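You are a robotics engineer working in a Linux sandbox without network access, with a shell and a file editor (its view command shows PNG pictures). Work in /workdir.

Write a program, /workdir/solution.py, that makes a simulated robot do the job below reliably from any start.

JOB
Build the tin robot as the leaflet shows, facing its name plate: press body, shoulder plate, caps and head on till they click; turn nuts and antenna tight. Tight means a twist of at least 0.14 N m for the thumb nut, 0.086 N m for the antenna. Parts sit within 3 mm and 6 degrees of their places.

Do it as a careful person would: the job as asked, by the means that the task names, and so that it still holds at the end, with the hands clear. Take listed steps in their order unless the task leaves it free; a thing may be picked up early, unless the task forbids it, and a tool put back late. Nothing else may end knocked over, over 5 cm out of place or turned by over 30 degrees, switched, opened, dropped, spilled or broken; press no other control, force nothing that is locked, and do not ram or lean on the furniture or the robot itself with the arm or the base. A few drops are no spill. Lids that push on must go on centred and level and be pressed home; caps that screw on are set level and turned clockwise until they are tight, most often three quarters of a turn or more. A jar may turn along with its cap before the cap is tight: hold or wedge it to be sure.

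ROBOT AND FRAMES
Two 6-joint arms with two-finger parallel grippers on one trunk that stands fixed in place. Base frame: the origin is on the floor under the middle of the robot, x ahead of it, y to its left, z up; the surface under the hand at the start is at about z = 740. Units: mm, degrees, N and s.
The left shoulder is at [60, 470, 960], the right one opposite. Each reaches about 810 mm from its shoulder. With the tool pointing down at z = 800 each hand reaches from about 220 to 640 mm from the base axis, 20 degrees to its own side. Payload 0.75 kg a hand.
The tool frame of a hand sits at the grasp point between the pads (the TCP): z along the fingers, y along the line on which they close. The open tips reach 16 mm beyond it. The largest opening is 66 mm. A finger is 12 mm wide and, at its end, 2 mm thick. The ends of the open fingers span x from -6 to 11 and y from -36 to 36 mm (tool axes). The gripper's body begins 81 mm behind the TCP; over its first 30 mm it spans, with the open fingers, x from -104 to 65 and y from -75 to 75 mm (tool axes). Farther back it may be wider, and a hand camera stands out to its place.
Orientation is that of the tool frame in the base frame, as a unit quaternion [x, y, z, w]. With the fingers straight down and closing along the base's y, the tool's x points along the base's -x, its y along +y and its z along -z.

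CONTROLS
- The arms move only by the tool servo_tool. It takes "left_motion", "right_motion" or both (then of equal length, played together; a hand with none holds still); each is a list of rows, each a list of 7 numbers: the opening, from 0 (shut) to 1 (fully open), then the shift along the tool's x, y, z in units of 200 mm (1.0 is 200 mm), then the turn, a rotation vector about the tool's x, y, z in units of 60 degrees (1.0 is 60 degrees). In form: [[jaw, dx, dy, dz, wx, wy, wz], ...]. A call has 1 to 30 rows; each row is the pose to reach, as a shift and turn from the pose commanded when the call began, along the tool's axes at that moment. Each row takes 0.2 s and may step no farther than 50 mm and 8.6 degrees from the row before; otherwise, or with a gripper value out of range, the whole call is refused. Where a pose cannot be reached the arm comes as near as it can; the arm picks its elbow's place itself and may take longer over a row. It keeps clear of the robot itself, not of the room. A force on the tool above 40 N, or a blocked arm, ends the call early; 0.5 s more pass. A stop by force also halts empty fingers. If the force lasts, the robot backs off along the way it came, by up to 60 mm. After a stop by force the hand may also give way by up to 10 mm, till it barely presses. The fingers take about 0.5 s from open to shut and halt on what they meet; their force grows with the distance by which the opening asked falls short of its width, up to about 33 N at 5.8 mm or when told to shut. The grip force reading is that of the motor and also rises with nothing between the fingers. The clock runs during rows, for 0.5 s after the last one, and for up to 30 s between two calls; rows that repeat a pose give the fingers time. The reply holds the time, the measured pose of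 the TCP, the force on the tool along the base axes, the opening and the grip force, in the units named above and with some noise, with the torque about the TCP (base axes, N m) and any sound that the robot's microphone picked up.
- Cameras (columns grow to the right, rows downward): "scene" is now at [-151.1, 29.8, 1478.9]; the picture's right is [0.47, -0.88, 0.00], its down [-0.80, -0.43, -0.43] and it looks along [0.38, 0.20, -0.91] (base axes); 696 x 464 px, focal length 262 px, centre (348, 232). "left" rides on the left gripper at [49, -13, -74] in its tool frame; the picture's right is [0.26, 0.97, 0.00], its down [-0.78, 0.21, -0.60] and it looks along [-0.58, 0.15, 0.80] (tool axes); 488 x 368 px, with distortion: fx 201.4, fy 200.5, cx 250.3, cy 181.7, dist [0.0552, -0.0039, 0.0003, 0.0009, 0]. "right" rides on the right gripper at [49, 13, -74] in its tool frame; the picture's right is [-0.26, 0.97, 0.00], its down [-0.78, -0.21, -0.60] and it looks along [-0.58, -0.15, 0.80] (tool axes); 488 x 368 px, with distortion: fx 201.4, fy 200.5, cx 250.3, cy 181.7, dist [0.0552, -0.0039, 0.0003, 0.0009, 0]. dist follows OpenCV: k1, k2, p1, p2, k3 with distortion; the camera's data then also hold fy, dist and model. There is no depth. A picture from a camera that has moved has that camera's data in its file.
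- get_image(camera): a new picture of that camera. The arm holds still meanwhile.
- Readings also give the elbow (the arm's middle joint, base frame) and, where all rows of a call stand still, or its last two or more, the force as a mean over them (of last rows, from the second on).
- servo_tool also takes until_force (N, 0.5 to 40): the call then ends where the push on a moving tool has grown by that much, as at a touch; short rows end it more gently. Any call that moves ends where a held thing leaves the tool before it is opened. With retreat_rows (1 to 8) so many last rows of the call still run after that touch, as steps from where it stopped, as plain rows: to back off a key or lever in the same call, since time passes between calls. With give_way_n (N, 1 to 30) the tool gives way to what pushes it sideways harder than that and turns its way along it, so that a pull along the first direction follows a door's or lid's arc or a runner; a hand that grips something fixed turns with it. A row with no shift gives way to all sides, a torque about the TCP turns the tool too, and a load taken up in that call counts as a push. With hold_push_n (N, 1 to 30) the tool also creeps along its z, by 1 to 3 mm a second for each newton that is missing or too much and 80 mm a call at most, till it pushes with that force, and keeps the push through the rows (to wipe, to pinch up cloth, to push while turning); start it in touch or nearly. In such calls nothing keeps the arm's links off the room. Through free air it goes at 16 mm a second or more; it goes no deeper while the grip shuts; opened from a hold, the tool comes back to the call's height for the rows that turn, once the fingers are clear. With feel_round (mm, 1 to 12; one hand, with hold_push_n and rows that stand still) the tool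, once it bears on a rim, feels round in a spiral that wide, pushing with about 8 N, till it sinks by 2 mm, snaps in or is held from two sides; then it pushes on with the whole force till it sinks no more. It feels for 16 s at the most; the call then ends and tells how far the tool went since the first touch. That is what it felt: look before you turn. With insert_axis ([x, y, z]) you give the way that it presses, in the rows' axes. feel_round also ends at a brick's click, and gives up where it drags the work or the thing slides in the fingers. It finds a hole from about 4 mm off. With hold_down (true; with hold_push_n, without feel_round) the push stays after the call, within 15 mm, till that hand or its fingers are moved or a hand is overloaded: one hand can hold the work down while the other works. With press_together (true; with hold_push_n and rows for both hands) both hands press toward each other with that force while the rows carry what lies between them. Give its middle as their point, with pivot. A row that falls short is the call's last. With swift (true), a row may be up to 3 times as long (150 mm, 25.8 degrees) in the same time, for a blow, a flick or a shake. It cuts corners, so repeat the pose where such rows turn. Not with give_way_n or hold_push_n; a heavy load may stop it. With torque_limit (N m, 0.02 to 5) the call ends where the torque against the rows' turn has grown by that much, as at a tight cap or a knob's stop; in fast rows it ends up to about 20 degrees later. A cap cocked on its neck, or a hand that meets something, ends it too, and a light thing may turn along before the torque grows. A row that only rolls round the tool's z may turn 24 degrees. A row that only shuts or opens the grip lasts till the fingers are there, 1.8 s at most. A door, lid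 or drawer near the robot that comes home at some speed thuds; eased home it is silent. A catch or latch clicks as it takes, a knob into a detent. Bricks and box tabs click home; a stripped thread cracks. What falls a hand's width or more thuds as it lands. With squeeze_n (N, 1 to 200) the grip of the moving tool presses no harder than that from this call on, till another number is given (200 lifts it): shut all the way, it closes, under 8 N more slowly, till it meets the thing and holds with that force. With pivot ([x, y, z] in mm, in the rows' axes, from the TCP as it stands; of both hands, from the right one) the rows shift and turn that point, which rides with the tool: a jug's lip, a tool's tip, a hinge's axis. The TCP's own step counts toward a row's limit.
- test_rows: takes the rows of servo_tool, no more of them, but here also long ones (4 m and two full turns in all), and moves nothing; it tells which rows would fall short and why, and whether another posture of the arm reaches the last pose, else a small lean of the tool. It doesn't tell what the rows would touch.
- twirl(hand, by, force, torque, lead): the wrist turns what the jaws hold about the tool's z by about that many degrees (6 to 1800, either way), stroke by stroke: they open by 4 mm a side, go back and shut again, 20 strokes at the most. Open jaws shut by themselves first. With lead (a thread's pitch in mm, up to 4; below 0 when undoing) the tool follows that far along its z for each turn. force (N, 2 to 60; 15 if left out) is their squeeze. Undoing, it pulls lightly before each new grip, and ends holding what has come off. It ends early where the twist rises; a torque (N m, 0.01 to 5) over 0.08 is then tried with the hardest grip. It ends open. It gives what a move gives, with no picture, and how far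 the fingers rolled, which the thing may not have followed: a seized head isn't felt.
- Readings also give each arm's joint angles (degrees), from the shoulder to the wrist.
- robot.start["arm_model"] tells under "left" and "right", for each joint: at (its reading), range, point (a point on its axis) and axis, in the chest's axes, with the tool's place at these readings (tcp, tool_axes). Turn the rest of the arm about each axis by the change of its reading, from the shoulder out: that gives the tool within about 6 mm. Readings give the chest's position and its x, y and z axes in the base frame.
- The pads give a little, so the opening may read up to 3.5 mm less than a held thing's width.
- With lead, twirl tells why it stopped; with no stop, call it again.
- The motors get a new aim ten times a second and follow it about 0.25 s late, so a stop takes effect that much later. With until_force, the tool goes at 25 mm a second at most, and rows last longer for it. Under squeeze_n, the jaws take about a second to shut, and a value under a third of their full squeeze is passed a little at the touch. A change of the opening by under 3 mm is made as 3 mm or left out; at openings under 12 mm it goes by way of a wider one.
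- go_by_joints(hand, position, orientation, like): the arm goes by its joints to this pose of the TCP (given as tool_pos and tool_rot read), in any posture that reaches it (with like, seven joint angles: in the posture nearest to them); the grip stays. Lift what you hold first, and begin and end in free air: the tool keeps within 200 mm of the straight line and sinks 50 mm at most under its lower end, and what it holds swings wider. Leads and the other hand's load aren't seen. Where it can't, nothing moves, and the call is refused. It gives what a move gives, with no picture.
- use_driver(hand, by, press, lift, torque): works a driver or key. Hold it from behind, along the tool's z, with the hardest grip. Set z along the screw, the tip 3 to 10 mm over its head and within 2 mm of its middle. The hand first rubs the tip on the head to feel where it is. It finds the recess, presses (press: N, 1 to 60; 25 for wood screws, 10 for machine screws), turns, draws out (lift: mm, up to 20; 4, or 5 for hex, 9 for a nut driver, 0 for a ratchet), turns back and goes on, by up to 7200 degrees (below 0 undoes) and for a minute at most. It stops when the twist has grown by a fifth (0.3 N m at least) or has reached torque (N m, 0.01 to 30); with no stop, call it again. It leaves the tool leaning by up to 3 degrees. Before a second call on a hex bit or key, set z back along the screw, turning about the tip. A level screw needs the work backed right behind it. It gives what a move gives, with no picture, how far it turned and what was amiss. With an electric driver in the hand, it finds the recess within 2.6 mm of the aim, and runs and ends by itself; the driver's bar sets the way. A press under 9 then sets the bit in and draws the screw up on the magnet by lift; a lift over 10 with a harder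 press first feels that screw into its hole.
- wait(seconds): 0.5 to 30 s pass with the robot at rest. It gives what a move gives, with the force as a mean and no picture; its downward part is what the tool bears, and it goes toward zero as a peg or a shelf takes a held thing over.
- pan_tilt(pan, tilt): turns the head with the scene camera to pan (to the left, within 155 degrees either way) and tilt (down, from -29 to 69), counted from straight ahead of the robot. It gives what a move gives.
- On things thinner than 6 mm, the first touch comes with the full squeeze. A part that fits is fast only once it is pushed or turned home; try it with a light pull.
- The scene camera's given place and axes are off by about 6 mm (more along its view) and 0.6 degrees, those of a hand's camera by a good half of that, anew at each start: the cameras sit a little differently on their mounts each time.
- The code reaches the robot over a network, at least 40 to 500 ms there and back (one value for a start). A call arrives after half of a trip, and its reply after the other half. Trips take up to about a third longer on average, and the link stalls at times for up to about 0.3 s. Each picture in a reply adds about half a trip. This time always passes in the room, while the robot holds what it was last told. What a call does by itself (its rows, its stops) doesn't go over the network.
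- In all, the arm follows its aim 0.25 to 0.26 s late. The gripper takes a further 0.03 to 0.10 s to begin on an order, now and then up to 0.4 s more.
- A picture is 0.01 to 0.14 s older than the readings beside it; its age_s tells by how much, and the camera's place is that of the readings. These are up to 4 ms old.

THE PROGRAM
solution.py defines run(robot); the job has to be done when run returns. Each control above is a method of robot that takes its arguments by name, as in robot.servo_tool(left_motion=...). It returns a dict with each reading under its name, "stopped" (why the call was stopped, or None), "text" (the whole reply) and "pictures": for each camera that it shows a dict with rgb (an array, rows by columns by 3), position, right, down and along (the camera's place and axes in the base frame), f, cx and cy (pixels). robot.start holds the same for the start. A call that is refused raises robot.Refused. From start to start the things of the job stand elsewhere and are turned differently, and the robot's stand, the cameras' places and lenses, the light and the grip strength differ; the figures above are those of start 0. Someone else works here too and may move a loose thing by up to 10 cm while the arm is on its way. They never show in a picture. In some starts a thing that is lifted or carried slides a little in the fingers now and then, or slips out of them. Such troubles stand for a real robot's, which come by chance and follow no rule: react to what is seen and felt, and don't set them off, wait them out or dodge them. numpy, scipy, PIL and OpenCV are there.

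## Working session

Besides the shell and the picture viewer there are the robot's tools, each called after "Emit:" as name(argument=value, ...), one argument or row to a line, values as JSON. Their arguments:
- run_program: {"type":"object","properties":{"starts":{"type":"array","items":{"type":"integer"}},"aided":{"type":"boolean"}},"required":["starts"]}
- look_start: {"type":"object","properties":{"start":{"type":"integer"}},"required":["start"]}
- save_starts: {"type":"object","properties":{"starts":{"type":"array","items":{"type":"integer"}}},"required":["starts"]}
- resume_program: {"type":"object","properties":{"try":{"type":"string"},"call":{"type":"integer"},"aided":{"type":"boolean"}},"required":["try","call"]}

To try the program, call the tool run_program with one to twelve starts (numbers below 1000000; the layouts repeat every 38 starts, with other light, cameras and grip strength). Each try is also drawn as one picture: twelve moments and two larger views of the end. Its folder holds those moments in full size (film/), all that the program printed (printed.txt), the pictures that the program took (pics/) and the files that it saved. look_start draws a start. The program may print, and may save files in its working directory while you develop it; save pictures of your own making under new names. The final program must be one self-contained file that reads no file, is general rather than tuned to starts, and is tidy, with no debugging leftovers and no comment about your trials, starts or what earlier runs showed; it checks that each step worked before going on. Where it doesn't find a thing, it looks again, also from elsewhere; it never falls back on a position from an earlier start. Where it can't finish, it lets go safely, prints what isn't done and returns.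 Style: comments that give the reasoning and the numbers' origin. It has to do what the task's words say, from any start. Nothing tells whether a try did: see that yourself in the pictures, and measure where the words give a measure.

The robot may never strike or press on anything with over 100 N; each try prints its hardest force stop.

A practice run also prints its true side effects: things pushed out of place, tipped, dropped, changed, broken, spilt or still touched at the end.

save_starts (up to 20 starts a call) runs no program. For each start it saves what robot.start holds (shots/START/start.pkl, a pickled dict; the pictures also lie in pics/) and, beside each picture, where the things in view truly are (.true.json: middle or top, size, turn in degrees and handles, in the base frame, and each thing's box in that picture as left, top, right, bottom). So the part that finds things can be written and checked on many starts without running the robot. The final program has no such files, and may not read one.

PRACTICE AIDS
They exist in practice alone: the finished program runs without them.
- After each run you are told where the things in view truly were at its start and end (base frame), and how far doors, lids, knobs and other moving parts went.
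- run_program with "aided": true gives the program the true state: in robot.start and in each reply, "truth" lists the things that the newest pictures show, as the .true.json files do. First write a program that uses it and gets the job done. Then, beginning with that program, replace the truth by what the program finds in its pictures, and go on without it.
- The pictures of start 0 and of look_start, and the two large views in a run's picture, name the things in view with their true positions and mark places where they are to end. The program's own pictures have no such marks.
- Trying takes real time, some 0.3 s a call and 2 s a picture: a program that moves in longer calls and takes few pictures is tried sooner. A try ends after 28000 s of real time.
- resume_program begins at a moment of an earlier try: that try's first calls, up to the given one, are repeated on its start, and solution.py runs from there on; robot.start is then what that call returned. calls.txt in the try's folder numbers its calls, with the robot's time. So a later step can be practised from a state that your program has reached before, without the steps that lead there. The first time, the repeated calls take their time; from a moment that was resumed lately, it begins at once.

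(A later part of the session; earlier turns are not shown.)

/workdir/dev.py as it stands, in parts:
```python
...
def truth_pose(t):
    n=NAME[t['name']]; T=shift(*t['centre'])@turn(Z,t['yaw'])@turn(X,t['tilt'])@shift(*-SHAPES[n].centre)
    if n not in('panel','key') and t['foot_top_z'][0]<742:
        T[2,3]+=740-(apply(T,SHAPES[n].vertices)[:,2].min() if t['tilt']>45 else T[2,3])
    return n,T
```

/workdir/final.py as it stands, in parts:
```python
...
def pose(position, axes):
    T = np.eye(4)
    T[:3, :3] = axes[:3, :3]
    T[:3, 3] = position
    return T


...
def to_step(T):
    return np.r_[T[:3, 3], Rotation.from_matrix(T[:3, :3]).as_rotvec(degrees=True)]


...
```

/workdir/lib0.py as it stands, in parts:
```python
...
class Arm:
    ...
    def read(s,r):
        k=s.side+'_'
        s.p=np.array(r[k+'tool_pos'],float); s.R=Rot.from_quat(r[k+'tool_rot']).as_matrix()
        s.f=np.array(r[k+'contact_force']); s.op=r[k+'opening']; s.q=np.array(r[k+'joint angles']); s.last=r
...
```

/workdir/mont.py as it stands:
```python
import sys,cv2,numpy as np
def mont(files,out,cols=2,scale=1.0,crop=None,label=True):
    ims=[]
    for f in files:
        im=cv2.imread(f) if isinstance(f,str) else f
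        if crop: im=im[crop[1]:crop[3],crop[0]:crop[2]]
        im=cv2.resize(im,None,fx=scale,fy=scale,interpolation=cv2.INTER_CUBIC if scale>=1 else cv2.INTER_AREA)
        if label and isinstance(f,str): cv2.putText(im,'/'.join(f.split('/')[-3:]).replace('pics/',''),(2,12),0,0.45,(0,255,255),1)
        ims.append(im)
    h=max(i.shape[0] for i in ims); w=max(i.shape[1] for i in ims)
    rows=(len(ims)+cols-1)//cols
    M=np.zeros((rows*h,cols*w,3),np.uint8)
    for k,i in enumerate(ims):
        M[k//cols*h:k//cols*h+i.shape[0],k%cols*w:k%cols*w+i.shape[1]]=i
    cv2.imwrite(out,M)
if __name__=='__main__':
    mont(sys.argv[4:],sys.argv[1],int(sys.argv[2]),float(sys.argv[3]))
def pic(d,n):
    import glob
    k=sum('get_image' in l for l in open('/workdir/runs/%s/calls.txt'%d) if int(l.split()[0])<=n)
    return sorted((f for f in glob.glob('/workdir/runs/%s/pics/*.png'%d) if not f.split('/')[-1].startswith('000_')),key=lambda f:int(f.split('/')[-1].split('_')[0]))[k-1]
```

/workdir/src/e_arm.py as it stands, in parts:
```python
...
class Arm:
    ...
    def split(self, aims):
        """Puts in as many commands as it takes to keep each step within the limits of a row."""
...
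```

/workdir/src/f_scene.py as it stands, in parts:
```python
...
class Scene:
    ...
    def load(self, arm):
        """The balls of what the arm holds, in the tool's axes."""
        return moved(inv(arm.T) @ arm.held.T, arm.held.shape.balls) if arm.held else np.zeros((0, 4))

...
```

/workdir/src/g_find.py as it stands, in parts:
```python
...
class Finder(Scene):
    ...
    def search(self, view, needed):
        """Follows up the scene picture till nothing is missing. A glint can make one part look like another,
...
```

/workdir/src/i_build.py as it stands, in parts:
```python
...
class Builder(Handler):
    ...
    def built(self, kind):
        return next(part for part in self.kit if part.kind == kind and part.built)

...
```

View /workdir/v/a.png

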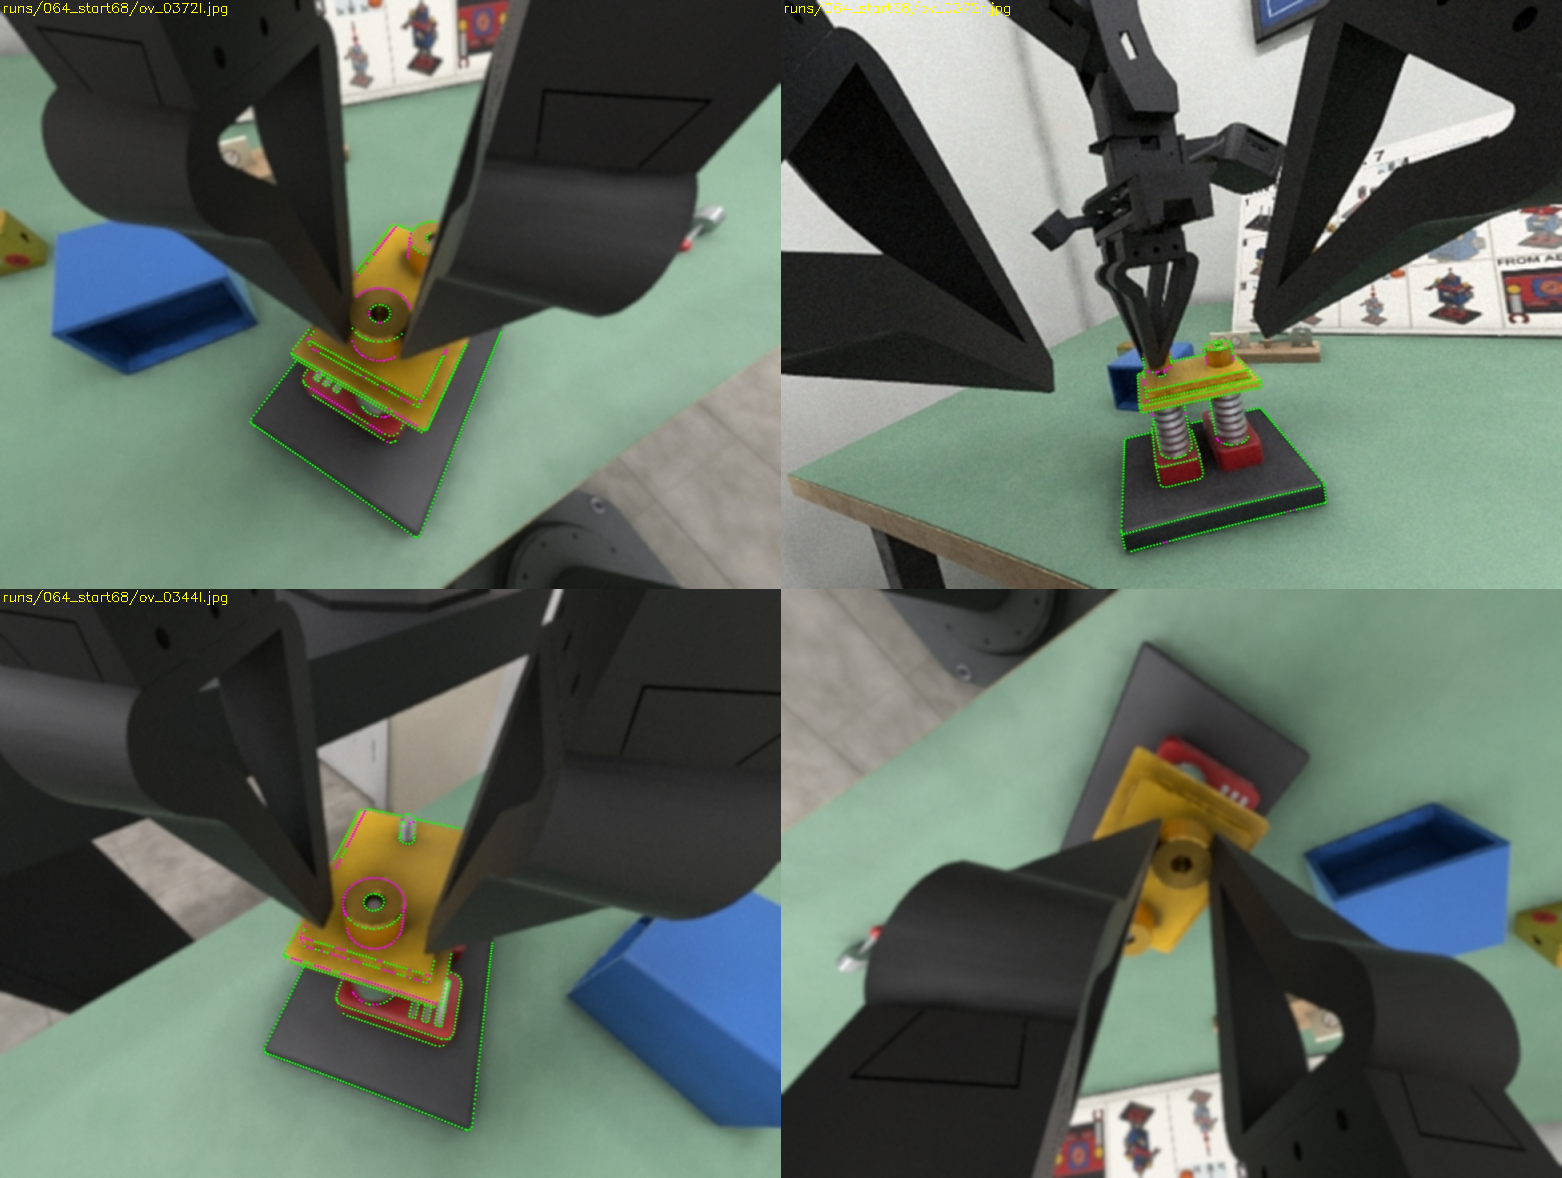

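```bash
cd /workdir && grep -v ' blob ' runs/064_start68/out.txt | cut -c1-160 | sed -n '/^9[0-9] /,/^115 /p' | head -40; echo; grep -v ' blob ' runs/064_start55/out.txt | cut -c1-160 | sed -n '/^12[0-9] /,/^140 /p' | head -30; grep -v ' blob \| fit ' runs/064_start55/out.txt | cut -c1-140 | sed -n '/^72[0-9] /,/^80[0-9] /p' | sed 's/  */ /g' | head -70
```

```text
92     fit l nut 0.78/45 jump 1.2
92   in hand [ 1.79 -1.78  0.94 -1.06 -1.46  0.03] 18.30
94     fit l nut 0.78/45 jump 0.3
94   in hand [ 1.89 -1.85  0.97 -1.34 -1.66  0.06] 18.30
95   set down miss [ 0.25 -1.1  -0.14 -0.17  0.11 -0.1 ] [ 0.8 -0.7  5.9]
97 drag [-99.59  74.42   0.  ] 270 -30 0.64
100     fit l stand 0.61/352 jump 0.6
101   grasp miss [-2.35 -0.62 -1.02 -0.01 -0.13 -0.13] [-7.9  6.2  1.9] [ 0.1  -0.08  0.14  0.11 -0.11 -0.03]
107     fit l stand 0.15/162 jump 1.0
107     fit l rack 0.80/97 key 0.68/28 panel 0.65/51 leg 0.71/41 antenna 0.64/54 ring 0.00/0 nut 0.82/34 nut 0.82/32 jump 1.3
107 CHECKPOINT TROUBLE the stand is not where it was real 204
113 lead [520.74 155.04 752.  ] 3 0 ['stand']
115 CHECKPOINT view real 215

121 drag [-30.48 212.62   0.  ] 300 -20 0.01
124     fit l stand 0.59/315 jump 1.1
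125   grasp miss [-0.45 -1.29  0.16  0.37  0.19 -0.47] [-4.1  7.4  1.4] [ 0.1   0.03  0.06  0.1  -0.03  0.15]
131     fit l stand 0.11/179 jump 1.7
131     fit l rack 0.81/104 body 0.68/92 key 0.73/36 panel 0.81/53 foot 0.84/118 leg 0.67/47 ring 0.68/71 nut 0.85/40 nut 0.00/0 jump 1.0
131 CHECKPOINT TROUBLE the stand is not where it was real 230
137 lead [350.74 187.86 752.  ] 1 1 ['stand']
139 CHECKPOINT view real 240
139     fit l rack 0.82/108 body 0.76/76 key 0.66/44 panel 0.77/42 foot 0.84/140 leg 0.66/88 antenna 0.76/28 ring 0.67/72 nut 0.00/0 jump 0.6
141 CHECKPOINT view real 246
141     fit l hip 0.83/195 foot 0.82/30 jump 0.8
141   way round stand 53.11 88.37
141     fit l stand 0.66/275 jump 0.6
141   found stand [355.73 188.6  791.25] [-0. -0.  1.] 99.42
141 lead [197.81 275.51 763.25] 0 1 []
144 CHECKPOINT view real 250
144     fit l stand 0.50/81 hip 0.05/115 motor 0.01/71 leg 0.04/50 ring 0.07/56 jump 2.1
144   phantom leg [197.81 275.52 763.25]
144 lead [275.88 110.72 745.35] 0 3 ['leg']
146 CHECKPOINT view real 253
146     fit l stand 0.68/161 hip 0.53/152 motor 0.35/92 leg 0.56/67 crown 0.78/39 ring 0.77/48 nut 0.84/39 jump 1.2
146   phantom motor [228.98 194.5  757.1 ]
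146 lead [245.99 196.02 752.  ] 1 1 ['leg', 'motor']
148 CHECKPOINT view real 257
148     fit l stand 0.71/139 rack 0.81/64 key 0.58/38 foot 0.84/137 leg 0.68/9 crown 0.00/0 ring 0.76/43 jump 1.6
148     fit l motor 0.77/52 jump 0.1
148   found motor [230.1  193.86 757.1 ] [0. 0. 1.] 160.51
148 lead [230.1  193.86 757.1 ] 0 2 ['leg']
150 CHECKPOINT view real 262
150     fit l stand 0.68/161 hip 0.21/138 motor 0.11/84 leg 0.49/80 ring 0.37/51 jump 0.7
721 grasp miss [ 0.67 -0.7 0.13 0.16 0.24 0.23] [0.9 0.9 1.4] [ 0.13 -0.06 0.16 -0.01 -0.05 0.15]
724 in hand [-0.09 -1.52 0.6 -0.18 0.23 -0.02] 19.90
724 CHECKPOINT held arm real 1683
726 in hand [-0.05 -1.55 0.75 -0.06 0.05 -0.15] 19.90
730 in hand [ 0.02 -1.43 0.31 0.02 -0.42 -0.24] 19.90
730 lined up 29.86 [-1.6 0.61 0. 0.06 -0.32 -0.3 ] [0.22 0.22 0.31 0.48 0.67 0.2 ]
731 peck depth -1.0 push 12.7 [-1.17 -1.28 0. -0.39 0.47 0.3 ] [0. 0. 0.]
732 peck depth 4.1 push 1.3 [ 1.02 -0.27 0. 0.04 0.01 0.31] [0.35 0.39 0. ]
733 peck depth -1.0 push 13.1 [ 0.43 -1.12 0. -0.19 0.22 0.11] [0. 0. 0.]
734 peck depth -1.0 push 11.6 [ 0.34 -0.59 0. -0.19 0.13 0.32] [-0.13 0.34 0. ]
735 peck depth -1.0 push 13.9 [ 0.29 -0.78 0. -0.41 0.23 0.22] [-0.48 0.76 0. ]
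736 peck depth -0.9 push 13.8 [ 0.39 -0.79 0. -0.41 0.23 0.22] [-0.64 1.07 0. ]
737 peck depth -1.0 push 12.5 [ 0.32 -0.68 0. -0.42 0.24 0.44] [-0.83 1.63 0. ]
738 peck depth -1.0 push 11.6 [ 0.26 -0.72 0. -0.32 0.01 0.22] [-1. 1.99 0. ]
741 in hand [ 0.02 -1.13 -0.07 0.31 -0.52 0.04] 19.90
742 peck depth -7.8 push 18.7 [-0.36 -2.1 0. -0.61 0.72 0.65] [-1.16 2.35 0. ]
743 peck depth -7.6 push 19.0 [ 0.05 -2.09 0. -0.73 0.71 0.66] [-1.13 2.8 0. ]
744 peck depth -0.9 push 12.0 [ 0.13 -0.61 0. -0.41 0.34 0.45] [-1.22 3.25 0. ]
745 peck depth -0.8 push 12.0 [ 0.09 -0.65 0. -0.29 0.12 0.33] [-1.33 3.59 0. ]
746 peck depth -7.6 push 18.8 [-0.51 -1.19 0. -0.73 0.58 0.67] [-1.43 4.18 0. ]
747 peck depth -7.4 push 17.1 [-0.03 -0.48 0. -0.84 0.58 0.66] [-1.35 4.63 0. ]
750 in hand [ 0.01 -0.97 -0.15 0.33 -0.79 0.26] 19.90
751 peck depth -8.2 push 18.5 [-0.61 -1.52 0. -1.04 1.09 0.29] [-1.42 5. 0. ]
752 peck depth -8.3 push 19.2 [-0.87 -0.06 0. -1.04 0.96 0.63] [-1.31 5.45 0. ]
753 peck depth -8.6 push 19.1 [-1.14 1.32 0. -0.93 0.95 0.4 ] [-0.88 5.69 0. ]
754 peck depth -8.5 push 17.9 [ 0.3 1.47 0. -0.94 0.86 0.29] [-0.29 5.52 0. ]
755 peck depth -8.5 push 19.0 [-0.1 1.42 0. -0.94 0.86 0.4 ] [-0.3 5.31 0. ]
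756 peck depth -8.4 push 20.1 [ 0.36 1.21 0. -0.84 0.83 0.3 ] [0.05 4.86 0. ]
759 in hand [ 0.01 -1.06 -0.04 -0. -0.96 0.39] 19.90
760 peck depth -1.0 push 9.8 [ 0.69 -0.67 0. -0.76 0.57 0.37] [0.6 4.64 0. ]
761 peck depth -0.6 push 9.7 [ 0.98 -0.96 0. -0.67 0.48 0.37] [0.69 5. 0. ]
762 peck depth -1.2 push 13.0 [ 0.16 -0.38 0. -0.77 0.35 0.94] [-0.81 5.43 0. ]
763 peck depth -1.2 push 12.0 [ 0.14 -0.2 0. -0.58 0.25 0.37] [-1.26 5.7 0. ]
764 peck depth -0.7 push 8.6 [ 2.01 -0.47 0. -0.79 0.35 0.61] [0.48 5.91 0. ]
765 peck depth -0.9 push 13.1 [ 0.05 -0.5 0. -0.67 0.21 0.72] [-2. 6.2 0. ]
768 in hand [ 0.02 -1.13 0.16 -0.05 -1.01 0.48] 19.90
768 CHECKPOINT TROUBLE the arm does not go in real 1827
773 in hand [-0. -1.28 0.29 -0.27 -0.86 0.52] 19.90
774 set down miss [ 0.37 -1.88 0.26 0.06 -0.05 -0.12] [-0.5 0.2 5.8]
780 move arm left [0. 0. 8.5] 180 0 0 [378.27 59.01 747.9 ] False
783 grasp miss [ 0.45 0.49 0.34 0.12 -0.09 -0.01] [ 1.3 -0.5 1.8] [ 0.06 -0.06 0.21 0.03 -0.16 0.02]
786 in hand [-0.04 -0.6 0.82 -0.32 0.09 0.07] 19.90
786 CHECKPOINT held arm real 1864
788 in hand [-0.04 -0.5 1.07 0.28 0.07 -0.06] 19.90
792 in hand [ 0.01 -0.49 0.8 0.35 -0.19 0.02] 19.90
792 lined up 29.38 [-1.5 2.13 0. 0.27 -0.23 0.2 ] [0.22 0.18 0.3 0.45 0.67 0.19]
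795 in hand [ 0.02 -0.49 0.76 0.32 -0.3 0.18] 19.90
795 lined up 29.91 [-1.44 0.91 0. -0.26 0.11 0.44] [0.2 0.17 0.28 0.45 0.65 0.19]
796 peck depth -2.0 push 13.3 [-1.2 -0.39 0. -0.22 0.22 0.04] [0. 0. 0.]
797 peck depth -1.2 push 12.3 [-0.29 -0.19 0. -0.23 -0.04 0.16] [0.36 0.12 0. ]
798 peck depth -1.0 push 12.7 [-0.09 -0.35 0. -0.32 0.22 0.15] [0.7 0.42 0. ]
799 peck depth -0.9 push 11.3 [-0.06 -0.36 0. -0.08 0.07 0.26] [0.8 0.85 0. ]
800 peck depth -1.8 push 11.7 [ 0.35 0.9 0. -0.11 0.19 0.17] [1.14 1.11 0. ]
```

```bash
cd /workdir && grep -v ' blob \| fit ' runs/064_start55/out.txt | cut -c1-140 | sed -n '/^80[0-9] /,/^86[0-9] /p' | sed 's/  */ /g' | grep 'peck\|placed\|done\|place' | head -30; cat > t.py <<'E'
from mont import *
import glob,re,collections
d='064_start55'
mont(['runs/%s/ov_0730l.jpg'%d,'runs/%s/ov_0730r.jpg'%d,'runs/%s/ov_0144l.jpg'%d,'runs/%s/ov_0131l.jpg'%d],'v/a.png',2,0.8)
S=collections.defaultdict(list)
for f in sorted(glob.glob('runs/05[2-9]_*/out.txt')+glob.glob('runs/06*/out.txt')):
    n=0;k=None
    for l in open(f):
        if 'CHECKPOINT held' in l: k=l.split()[3]; n=0
        if ' peck ' in l: n+=1
        if 'in place' in l and k: S[k].append(n); n=0
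        if 'does not go in' in l and k: S[k].append('X'); n=0
for k in S: print(k,*S[k])
E
python t.py
```

```text
800 peck depth -1.8 push 11.7 [ 0.35 0.9 0. -0.11 0.19 0.17] [1.14 1.11 0. ]
801 peck depth -1.2 push 12.2 [-0.02 -0.55 0. -0.34 0.2 -0.06] [1.43 0.49 0. ]
805 peck depth -2.0 push 14.2 [ 1.01 0.33 0. -0.06 0.29 0.13] [1.67 0.91 0. ]
806 peck depth -1.9 push 12.6 [-0.98 1.69 0. -0.27 0.13 0.03] [0.34 1.38 0. ]
807 peck depth -1.5 push 11.3 [-0.34 -0.23 0. -0.39 0.28 0.03] [0.73 1.1 0. ]
808 peck depth -2.0 push 13.9 [ 1.19 0.6 0. -0.18 0.16 0.14] [0.76 1.4 0. ]
809 peck depth -2.0 push 13.0 [-0.76 1.35 0. -0.4 0.03 0.14] [0.08 1.44 0. ]
810 peck depth -1.3 push 12.6 [-0.21 -0.24 0. -0.39 0.38 -0.21] [ 1.66 -0.49 0. ]
814 peck depth 4.3 push 1.9 [ 1.72 -0.93 0. -0.03 0.2 -0.11] [ 2.02 -0.72 0. ]
815 peck depth -1.0 push 11.7 [ 0.7 -1.76 0. -0.38 -0.02 -0.21] [ 1. -1. 0.]
816 peck depth -1.7 push 11.2 [ 0.52 -0.83 0. -0.38 0.19 -0.32] [ 1.09 -0.52 0. ]
817 peck depth -1.0 push 12.6 [ 0.7 -1.6 0. -0.48 0.42 0.14] [ 1.48 -0.5 0. ]
818 peck depth -0.8 push 9.3 [ 0.98 -1.67 0. -0.59 0.44 0.02] [ 1.9 -0.24 0. ]
819 peck depth -0.9 push 11.9 [ 0.82 -1.61 0. -0.5 0.31 0.03] [2.05 0.28 0. ]
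820 peck depth -0.9 push 11.0 [ 0.78 -1.49 0. -0.5 0.2 0.01] [2.26 0.62 0. ]
824 peck depth 3.3 push 3.6 [ 2.09 -1.77 0. -0.44 0.26 0.34] [2.47 0.91 0. ]
827 in place 1.32 [ 0.03 -0.26 0. -0.47 0.26 -0.23]
831 placed arm 0.71 1.16 [ 0.36 -0.23 0. 0.01 0.23 -0.36]
832 CHECKPOINT done arm real 1982
key 2 2 3 2 3 2 2 2
panel 0 0 0 0 0 0 0 0
foot 3 3 3 4 4 3 3 5 5 5 3 3 3 3 3 3 6 7 3 3 3 3 X 3 6 4 3
leg 2 2 3 2 2 3 2 2 2 2 2 2 3 2 2 8 2 3 2 2 9 2 2 2
hip 2 2 2 2 2 2 3 3 3 2 2
nut 1 1 1 1 2 1 1 2 2 1 1 1 2 3 1 1 1 1 2 1 1
body 1 2 1 1 1 1 1 1 1 1 1 1
motor 3 3 2 X X X X 3 X 1 1 1
shoulder 2 1 1 1 2 2 1
arm 3 2 2 3 2 3 3 3 13 11 3 3 X 20 6
cap 2 1 1 2 1 2 1 4 1 5 1 2 3 1
ring 3 3 3 4 4 4 3 5
head 1 1 1 1 2
crown 2 2 1 2 7
antenna 2 1 1 3 3
```

View /workdir/v/a.png

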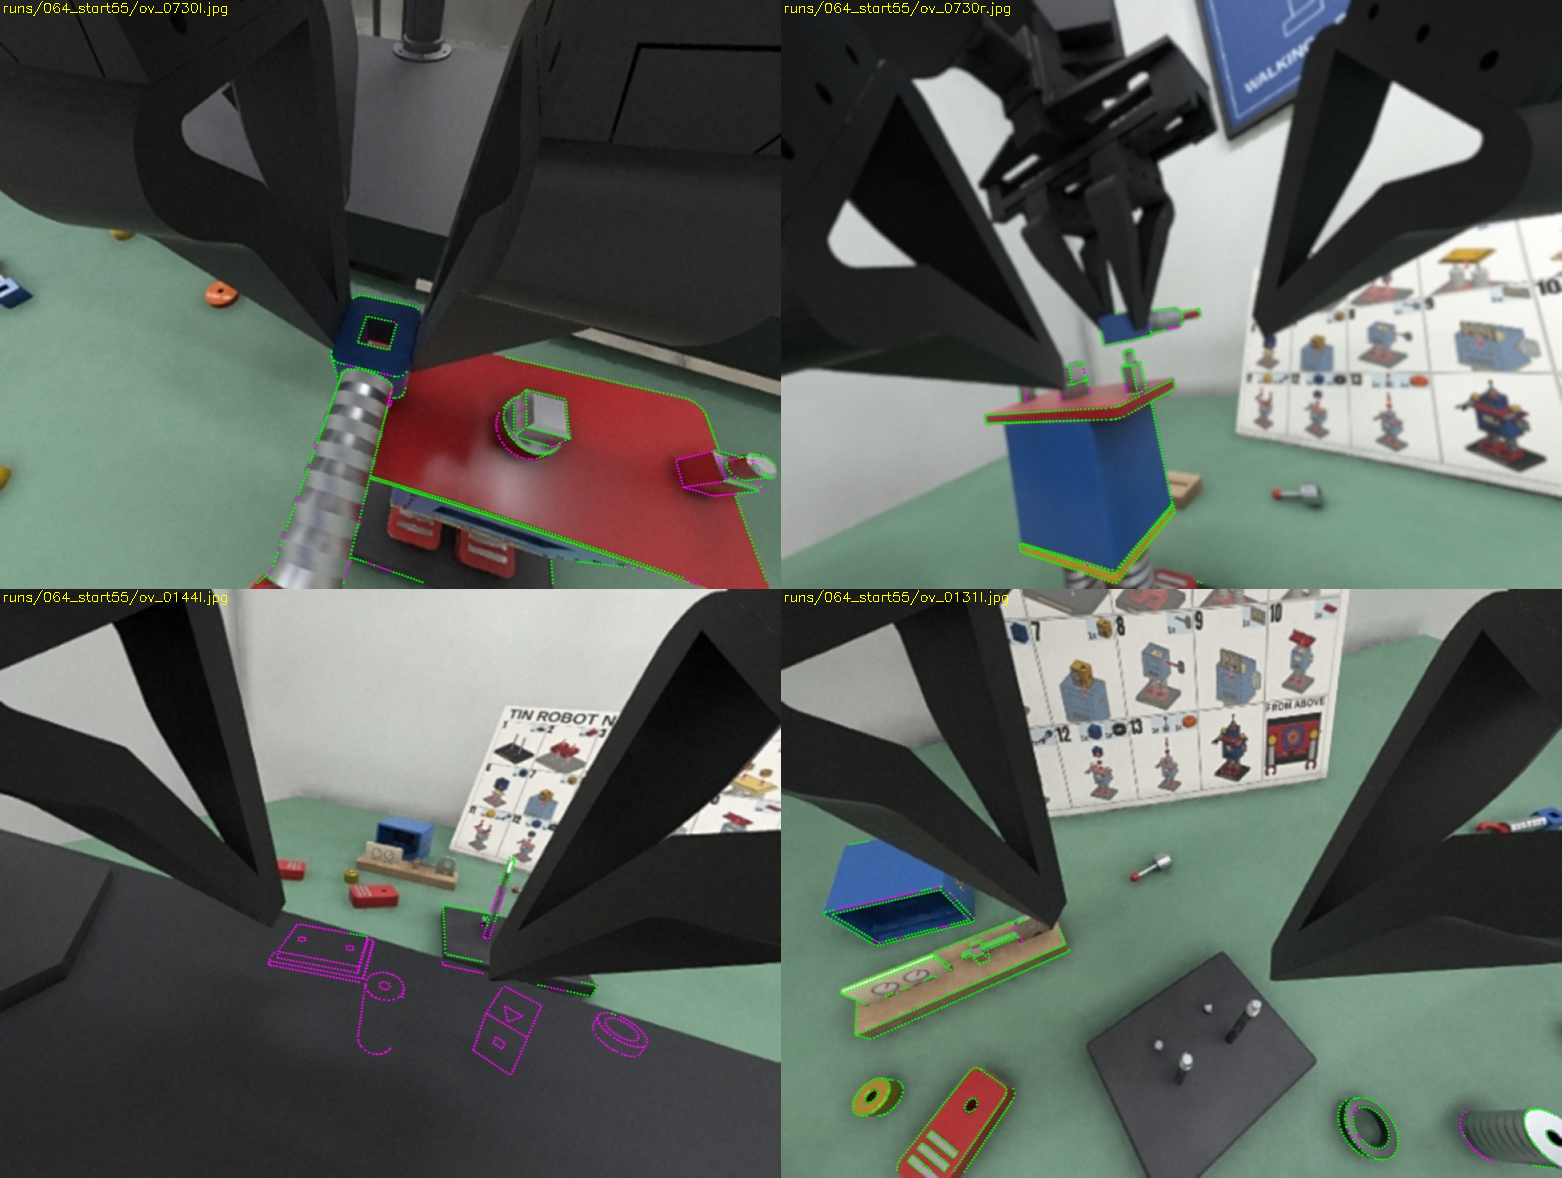

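```bash
cd /workdir && grep ' fit \|in hand\|lined\|in place\|slid' runs/064_start55/out.txt | sed -n '/^78[0-9] /,/^83[0-9] /p' | sed 's/  */ /g' | cut -c1-170; cat > t.py <<'E'
from mont import *
d='064_start55'
a=cv2.imread('runs/%s/ov_0795l.jpg'%d); b=cv2.imread('runs/%s/ov_0795r.jpg'%d)
c=cv2.imread('runs/%s/ov_0827l.jpg'%d); e=cv2.imread('runs/%s/ov_0827r.jpg'%d)
z=lambda im,x,y,w,h,k: cv2.resize(im[y:y+h,x:x+w],None,fx=k,fy=k,interpolation=cv2.INTER_CUBIC)
mont([z(a,376,330,600,400,1.3),z(b,230,340,330,220,2.36),z(c,376,330,600,400,1.3),z(e,230,340,330,220,2.36)],'v/a.png',2,1)
E
python t.py; python - <<'E'
import sys; sys.path.insert(0,'/workdir')
from rp import *
G.quiet=True
for n in (786,832):
    sc=load('064_start55/ck_%d.pkl'%n)
    tr={}
    for t in sc.truth:
        if t['name'] in NAME: tr.setdefault(NAME[t['name']],[]).append(truth_pose(t)[1])
    print(n,list(tr))
    st=sc.built('stand')
    for p in sc.parts:
        if p.built and p.kind in tr:
            T=min(tr[p.kind],key=lambda T:np.linalg.norm(T[:3,3]-p.T[:3,3])); print('  ',p.kind,to_step(inv(p.T)@T).round(1), p.host and to_step(inv(p.host.T)@p.T).round(1))
E
```

```text
782 fit l arm 0.73/93 jump 0.5
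786 fit l arm 0.58/100 jump 0.9
786 fit l arm 0.56/101 jump 1.3
786 fit l arm 0.56/102 jump 1.5
786 fit l arm 0.35/97 jump 2.9
786 fit l arm 0.54/102 jump 2.8
786 fit l arm 0.58/101 jump 1.9
786 fit l arm 0.56/103 jump 2.2
786 fit l arm 0.38/102 jump 2.3
786 fit l arm 0.44/101 jump 2.0
786 fit l arm 0.35/103 jump 2.6
786 fit l arm 0.57/102 jump 2.8
786 fit l arm 0.57/100 jump 2.4
786 fit l arm 0.56/101 jump 2.4
786 fit l arm 0.36/96 jump 3.3
786 fit l arm 0.54/103 jump 3.4
786 fit l arm 0.34/101 jump 2.9
786 in hand [-0.04 -0.6 0.82 -0.32 0.09 0.07] 19.90
788 fit l arm 0.71/102 shoulder 0.70/310 stand 0.58/25 hip 0.04/0 body 0.78/36 motor 0.00/0 panel 0.00/0 jump 1.8
788 in hand [-0.04 -0.5 1.07 0.28 0.07 -0.06] 19.90
792 fit lr arm 0.70/133 shoulder 0.66/461 stand 0.72/63 hip 0.78/51 body 0.81/79 motor 0.00/0 panel 0.00/0 jump 2.3
792 in hand [ 0.01 -0.49 0.8 0.35 -0.19 0.02] 19.90
792 lined up 29.38 [-1.5 2.13 0. 0.27 -0.23 0.2 ] [0.22 0.18 0.3 0.45 0.67 0.19]
795 fit lr arm 0.70/131 shoulder 0.66/466 stand 0.72/69 hip 0.78/51 body 0.82/78 motor 0.00/0 panel 0.00/0 jump 1.3
795 in hand [ 0.02 -0.49 0.76 0.32 -0.3 0.18] 19.90
795 lined up 29.91 [-1.44 0.91 0. -0.26 0.11 0.44] [0.2 0.17 0.28 0.45 0.65 0.19]
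804 fit lr arm 0.70/134 shoulder 0.65/470 stand 0.72/65 hip 0.78/51 body 0.82/80 motor 0.00/0 panel 0.00/0 jump 1.5
804 in hand [ 0.05 -0.47 0.75 0.16 -0.47 0.17] 19.90
813 fit lr arm 0.69/133 shoulder 0.65/465 stand 0.70/61 hip 0.77/52 body 0.81/84 motor 0.00/0 panel 0.00/0 jump 1.3
813 in hand [ 0.07 -0.47 0.67 0.17 -0.58 0.26] 19.90
823 fit lr arm 0.69/133 shoulder 0.65/433 stand 0.69/62 hip 0.79/52 body 0.83/91 motor 0.00/0 panel 0.00/0 jump 0.9
823 in hand [ 0.09 -0.45 0.64 0.02 -0.74 0.31] 19.90
825 slid -1.50 1.37 [ 0.93 -1.94 0. -0.34 0.14 -0.22] 11.20
827 fit lr arm 0.68/128 shoulder 0.64/377 stand 0.74/66 hip 0.79/51 body 0.79/145 motor 0.00/0 panel 0.00/0 jump 1.2
827 in hand [ 0.06 -0.57 0.68 -0.11 -0.59 0.29] 19.90
827 in place 1.32 [ 0.03 -0.26 0. -0.47 0.26 -0.23]
831 fit lr arm 0.71/145 shoulder 0.69/457 stand 0.70/68 hip 0.77/51 body 0.82/71 motor 0.00/0 panel 0.00/0 jump 1.9
786 ['stand', 'foot', 'leg', 'hip', 'arm', 'ring', 'crown', 'body', 'shoulder', 'cap', 'head', 'antenna']
   stand [ 0.9 -0.7  0.2  0.  -0.   0.1] None
   foot [ 0.8 -0.3 -0.7  0.8  0.3 -0.1] [21.6 -6.  16.4 -0.8 -0.3  0.2]
   foot [ 0.4 -0.6 -0.6  0.4  0.2 -0.1] [-22.3  -5.4  16.3  -0.4  -0.2   0.2]
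   leg [  1.1  -1.6  -0.1  -0.8  -0.6 -71.7] [21.6  6.3 32.   0.9  0.  -0.1]
   leg [ 0.7 -1.1 -0.4 -0.5 -0.1  9.9] [-22.2   6.1  32.3   0.5   0.1  -0.8]
   hip [ 1.  -0.6 -0.8  0.3  0.3 -0.7] [-0.4  6.  78.5 -0.3 -0.3 -0.1]
   body [ 0.9 -0.2 -0.3  0.3 -0.  -0.7] [ 0.1 -0.4  5.  -0.   0.3 -0. ]
   shoulder [  1.   -0.7   0.3   0.6   0.7 179.2] [-0.   0.1 65.7  0.7 -0.4  0.1]
832 ['stand', 'foot', 'leg', 'hip', 'arm', 'ring', 'crown', 'body', 'shoulder', 'cap', 'head', 'antenna']
   stand [ 0.8 -1.2  0.2 -0.  -0.   0.4] None
   foot [ 0.6 -0.7 -0.7  0.8  0.3  0.1] [21.6 -6.  16.4 -0.9 -0.3  0.2]
   foot [ 0.3 -1.1 -0.5  0.4  0.2  0.2] [-22.3  -5.4  16.3  -0.4  -0.2   0.2]
   leg [  1.   -2.   -0.1  -0.8  -0.6 -71.5] [21.6  6.3 32.   0.9  0.  -0.1]
   leg [ 0.5 -1.7 -0.4 -0.5 -0.1 10.2] [-22.2   6.1  32.3   0.5   0.1  -0.8]
   hip [-0.1 -1.  -0.8  0.2  0.3 -0.5] [-0.4  6.  78.5 -0.3 -0.3 -0.1]
   body [-0.3 -0.5 -0.3  0.4 -0.  -0.4] [ 0.1 -0.5  5.  -0.1  0.3 -0. ]
   shoulder [ -0.2  -1.    0.3   0.7   0.7 179.5] [ 0.   0.1 65.6  0.8 -0.4  0.1]
   arm [ 0.7 -1.7  0.1  0.5  0.2 -0.1] [-51.6  -0.2  13.    0.    0.2  -0.4]
```

View /workdir/v/a.png

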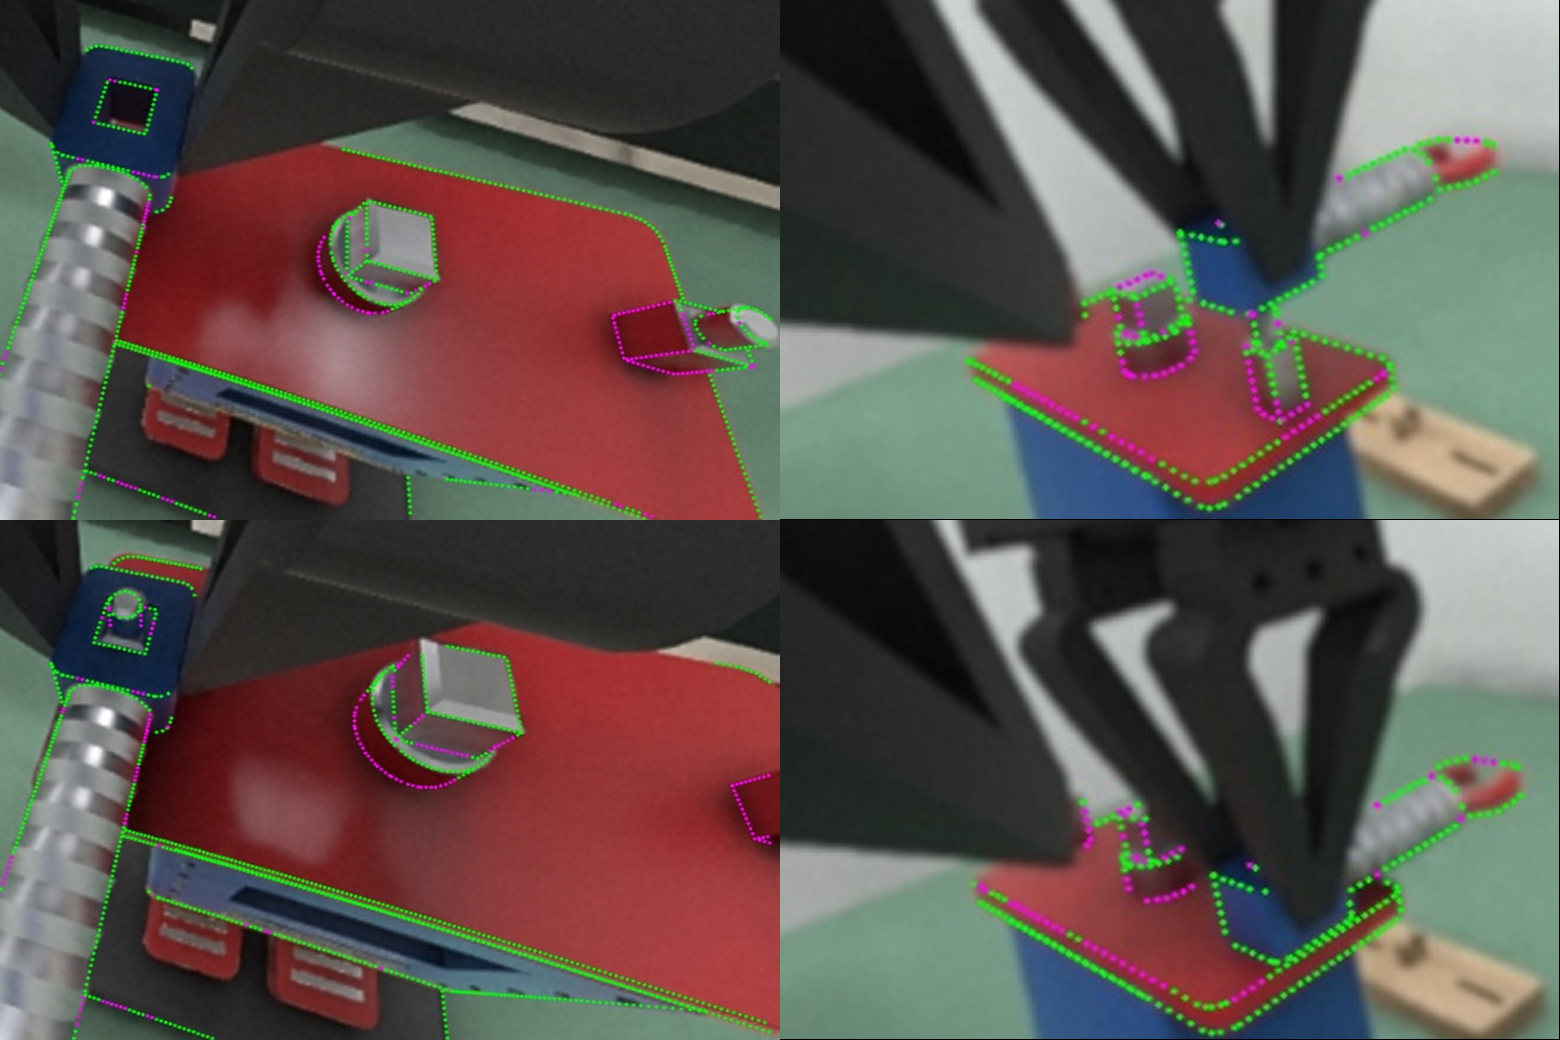

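```bash
cd /workdir && python - <<'E'
import re,json,glob
from mont import pic
t=open('runs/064_start55/log.txt').read().split('\n#')
for b in t:
    n=int(b.lstrip('#').split()[0])
    if 789<=n<=829:
        g=lambda k:(re.search(k+r': (.*)',b) or [0,''])[1]
        if 'get_image' in b:
            if 'left' in b: print(n,'pic',json.load(open(pic('064_start55',n)[:-4]+'.json'))['position'])
        else: print(n,b.split('\n')[0].split(' ',2)[2][:22],g('left_tool_pos'),g('left_contact_force'),g('left_joint angles'))
E
```

```text
789 {'left_motion': 7} rea [339.4, 139.2, 949.1] [-0.2, 0.2, 1.8] [50.5, 16.4, 0.0, 89.5, -1.7, 73.4, -120.7]
790 {'right_motion': 20} r [338.9, 139.5, 947.9] [-0.6, 0.3, 1.9] [50.6, 16.5, 0.0, 89.6, -1.6, 73.4, -120.7]
791 pic [382.4, 158.0, 1023.8]
793 {'left_motion': 7} rea [339.9, 139.9, 948.3] [0.3, 0.1, 1.6] [50.5, 16.1, 0.0, 90.0, -1.9, 72.7, -120.7]
794 pic [382.6, 158.8, 1024.5]
796 {'left_motion': 8} rea [339.5, 139.1, 944.0] [1.3, 0.3, 13.3] [50.6, 16.3, 0.0, 90.6, -1.7, 71.6, -121.0]
797 {'left_motion': 8} rea [339.2, 139.9, 943.2] [0.1, 0.4, 12.3] [50.6, 16.4, 0.0, 90.7, -2.0, 71.8, -120.8]
798 {'left_motion': 8} rea [339.3, 140.2, 943.1] [1.4, 0.5, 12.7] [50.5, 16.2, 0.0, 91.1, -1.8, 71.4, -121.0]
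799 {'left_motion': 8} rea [339.4, 140.2, 943.0] [1.2, -0.1, 11.3] [50.5, 16.4, 0.0, 90.7, -1.7, 71.8, -121.0]
800 {'left_motion': 8} rea [338.1, 140.5, 943.9] [-0.5, 1.9, 11.7] [50.6, 16.1, 0.0, 91.1, -1.7, 71.6, -120.8]
801 {'left_motion': 8} rea [339.5, 140.3, 943.3] [2.2, 1.1, 12.2] [50.5, 16.2, 0.0, 91.0, -1.9, 71.5, -121.1]
802 {'left_motion': 1} rea [339.6, 139.2, 945.8] [-2.9, 5.0, -2.0] [50.6, 16.4, 0.0, 90.2, -1.8, 72.3, -121.1]
803 pic [382.7, 157.7, 1022.0]
805 {'left_motion': 8} rea [338.6, 141.2, 943.9] [0.0, 1.7, 14.2] [50.3, 15.9, 0.0, 91.3, -1.3, 71.4, -121.4]
806 {'left_motion': 8} rea [337.4, 139.0, 943.8] [0.8, 0.9, 12.6] [50.7, 16.2, 0.0, 90.9, -1.6, 71.7, -121.0]
807 {'left_motion': 8} rea [339.2, 139.9, 943.4] [1.5, 1.0, 11.3] [50.4, 16.1, 0.0, 91.1, -1.5, 71.3, -121.2]
808 {'left_motion': 8} rea [338.3, 141.3, 944.0] [-1.1, 1.5, 13.9] [50.4, 15.9, 0.0, 91.3, -1.4, 71.5, -121.2]
809 {'left_motion': 8} rea [337.7, 139.2, 944.0] [0.2, 0.8, 13.0] [50.7, 16.2, 0.0, 90.9, -1.7, 71.6, -120.8]
810 {'left_motion': 8} rea [339.2, 140.1, 943.3] [0.7, 0.9, 12.6] [50.4, 16.1, 0.0, 91.2, -1.5, 71.2, -121.5]
811 {'left_motion': 1} rea [339.1, 139.7, 945.2] [-2.3, 4.0, -1.0] [50.4, 16.5, 0.0, 90.1, -1.4, 72.6, -121.5]
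812 pic [383.1, 158.0, 1021.3]
814 {'left_motion': 8} rea [339.8, 142.3, 937.8] [0.6, -0.8, 1.9] [50.1, 16.3, 0.0, 91.9, -1.3, 70.5, -121.9]
815 {'left_motion': 8} rea [340.6, 141.3, 935.3] [-0.5, 1.0, 11.7] [50.2, 16.6, 0.0, 91.9, -1.7, 70.2, -121.7]
816 {'left_motion': 8} rea [339.7, 141.1, 936.0] [-0.2, 0.6, 11.2] [50.3, 16.5, 0.0, 92.0, -1.6, 70.0, -121.7]
817 {'left_motion': 8} rea [340.4, 141.4, 935.3] [1.1, 0.2, 12.6] [50.2, 16.4, 0.0, 92.3, -1.6, 69.7, -121.4]
818 {'left_motion': 8} rea [340.4, 141.7, 935.1] [0.9, 0.9, 9.3] [50.2, 16.3, 0.0, 92.5, -1.6, 69.5, -121.6]
819 {'left_motion': 8} rea [340.4, 141.5, 935.2] [1.7, -0.4, 11.9] [50.2, 16.4, 0.0, 92.3, -1.7, 69.7, -121.5]
820 {'left_motion': 8} rea [340.3, 141.4, 935.2] [1.7, 0.5, 11.0] [50.3, 16.4, 0.0, 92.2, -1.7, 69.8, -121.5]
821 {'left_motion': 1} rea [339.7, 140.7, 937.5] [-4.2, 7.4, -1.1] [50.3, 16.9, 0.0, 91.1, -1.4, 71.2, -121.5]
822 pic [383.7, 159.3, 1013.3]
824 {'left_motion': 8} rea [340.4, 142.9, 931.1] [1.5, -1.3, 3.6] [50.0, 16.5, 0.0, 93.0, -1.4, 68.9, -121.6]
825 {'left_motion': 4} rea [340.6, 141.9, 920.0] [0.7, 0.4, 11.2] [50.0, 17.5, 0.0, 93.8, -1.3, 67.3, -122.1]
826 pic [383.9, 161.1, 995.9]
828 {'left_motion': 1} rea [340.8, 142.1, 920.1] [0.5, -0.3, 0.3] [50.0, 17.5, 0.0, 93.8, -1.4, 67.3, -122.2]
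829 {'left_motion': 4} rea [340.0, 141.9, 960.9] [0.9, 0.0, -3.1] [50.1, 14.7, 0.0, 89.6, -1.4, 73.7, -122.4]
```

```bash
cd /workdir && cat > t12.py <<'E'
from rp import *
import re,sys
from mont import pic
def cam(f):
    d=json.load(open(f[:-4]+'.json')); return pose(d['position'],Rotation.from_matrix(np.c_[d['right'],d['down'],d['along']]).as_matrix())
for run in sys.argv[1:]:
    sc=load(sorted(glob.glob('runs/%s/ck_*.pkl'%run))[0][5:]); M=sc.left.told_mount; print(run,M[:3,3])
    t=open('runs/%s/log.txt'%run).read().split('\n#'); last=None; out=[]
    for b in t:
        n=int(b.lstrip('#').split()[0]); g=lambda k:eval(re.search(k+r': (.*)',b)[1])
        if 'get_image' in b:
            if 'left' in b and last is not None: out.append((n,to_step(inv(last)@cam(pic(run,n))@inv(M)),q))
        elif 'left_tool_pos' in b: last=pose(g('left_tool_pos'),Rotation.from_quat(g('left_tool_rot')).as_matrix()); q=g('left_joint angles')
    for n,d,q in out[::len(out)//22]: print(n,d.round(2),q)
E
python t12.py 064_start55 | sed 's/  */ /g'; cat runs/064_start55/pics/000_left.json
```

```text
064_start55 [ 49.66 -13.35 -74.41]
8 [-0.29 0.09 0.79 -0.02 0.09 0.34] [1.2, 4.1, 0.0, 117.3, -0.1, 58.6, 0.8]
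29 [-1.32 0.31 0.17 0.01 0.03 -0.09] [43.1, 17.0, 0.0, 99.5, -1.2, 62.4, 2.8]
75 [-0.55 0.71 0.05 0.1 0.13 -0.13] [11.2, 48.1, 0.0, 47.2, -1.5, 71.8, 2.6]
112 [-0.91 -0.04 -0.06 0.12 -0.05 -0.08] [46.3, 19.1, 0.0, 111.5, -1.4, 47.9, 24.5]
150 [-1. -0.19 -0.28 0.04 -0.09 -0.15] [91.7, 0.6, 0.0, 132.7, -38.3, 53.8, 119.0]
171 [-0.93 -0.19 -0.22 0.1 0.02 -0.16] [48.0, -15.9, 0.0, 139.7, -1.6, 54.8, 3.1]
210 [-0.62 1.47 -0.09 -0.04 0.03 -0.05] [45.1, 20.6, 0.0, 97.4, -1.2, 60.6, 146.4]
257 [-0.25 -0.07 0.08 0.07 -0. -0.07] [27.4, 12.5, 0.0, 120.4, -1.8, 45.9, 9.8]
304 [-1.67 0.01 -0.06 -0.07 -0. -0.1 ] [45.5, 15.0, 0.0, 103.3, -6.1, 64.6, -46.4]
346 [-0.72 -0.28 0.12 0.03 -0.05 -0.05] [12.6, 20.2, 0.0, 115.3, -1.4, 43.7, 5.3]
395 [-0.46 0.96 -0.17 0.03 0.3 -0.25] [46.7, 21.6, 0.0, 102.1, -1.3, 55.0, 164.7]
463 [-0.6 1.34 -0.06 -0.05 0.12 -0.39] [43.2, 15.5, 0.0, 111.6, -1.0, 51.2, 164.0]
524 [-1.08 1.24 0.58 -0. 0.21 0.02] [12.3, 55.2, 0.0, 50.9, -24.7, 104.0, 143.7]
568 [-1.35 -0.31 0.49 0.04 -0.11 -0.12] [66.8, 33.7, 0.0, 91.2, -0.6, 52.8, 8.2]
611 [-0.47 1.37 -0.04 -0.01 0.11 -0. ] [34.9, -0.8, 0.0, 125.8, -4.4, 52.6, 134.9]
657 [-0.88 1.17 -0.17 -0.08 0.14 0.09] [42.5, 9.1, 0.0, 94.8, -1.3, 74.6, 140.1]
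729 [-1.69 1.07 -0.17 -0.14 0.01 -0.02] [50.5, 16.3, 0.0, 89.7, -1.6, 73.2, -121.1]
791 [-1.74 0.99 -0.06 -0.08 0.05 -0.05] [50.6, 16.5, 0.0, 89.6, -1.6, 73.4, -120.7]
860 [-1.6 1.25 -0.08 -0.03 0.01 0.02] [40.3, 2.0, 0.0, 108.8, -0.9, 68.7, -132.4]
941 [-1.2 -0.3 -0.3 0.08 0.02 0.03] [66.0, 44.9, 0.0, 73.1, -1.0, 61.1, 7.8]
982 [-1.66 0.03 -0.24 0.02 -0.01 -0.05] [45.4, 9.1, 0.0, 97.2, -1.2, 72.7, -50.6]
1040 [-0.72 1.1 -0. 0.02 0.18 -0.11] [45.0, 7.8, 0.0, 98.2, -1.4, 73.8, 144.2]
1092 [-0.21 -1.2 0.05 0.09 0.08 0. ] [29.0, 46.0, 0.0, 69.2, 16.6, 54.2, -62.0]
1127 [-1.04 -0.27 -0.17 0.03 -0.09 0.07] [45.9, 7.0, 0.0, 94.2, -1.7, 78.0, -5.4]
1183 [-1.33 -0.97 -0.23 0.07 -0.01 0.11] [43.6, -34.2, 0.0, 135.7, -0.4, 32.4, 0.5]
{"position": [332.2, 157.3, 1063.7], "right": [-0.2525, 0.9674, 0.0169], "down": [0.7851, 0.1946, 0.5881], "along": [0.5656, 0.1617, -0.8086], "f": 201.4, "cx": 250.3, "cy": 181.7, "fy": 200.5, "dist": [0.0552, -0.0039, 0.0003, 0.0009, 0], "model": "radial", "age_s": 0.048}
```

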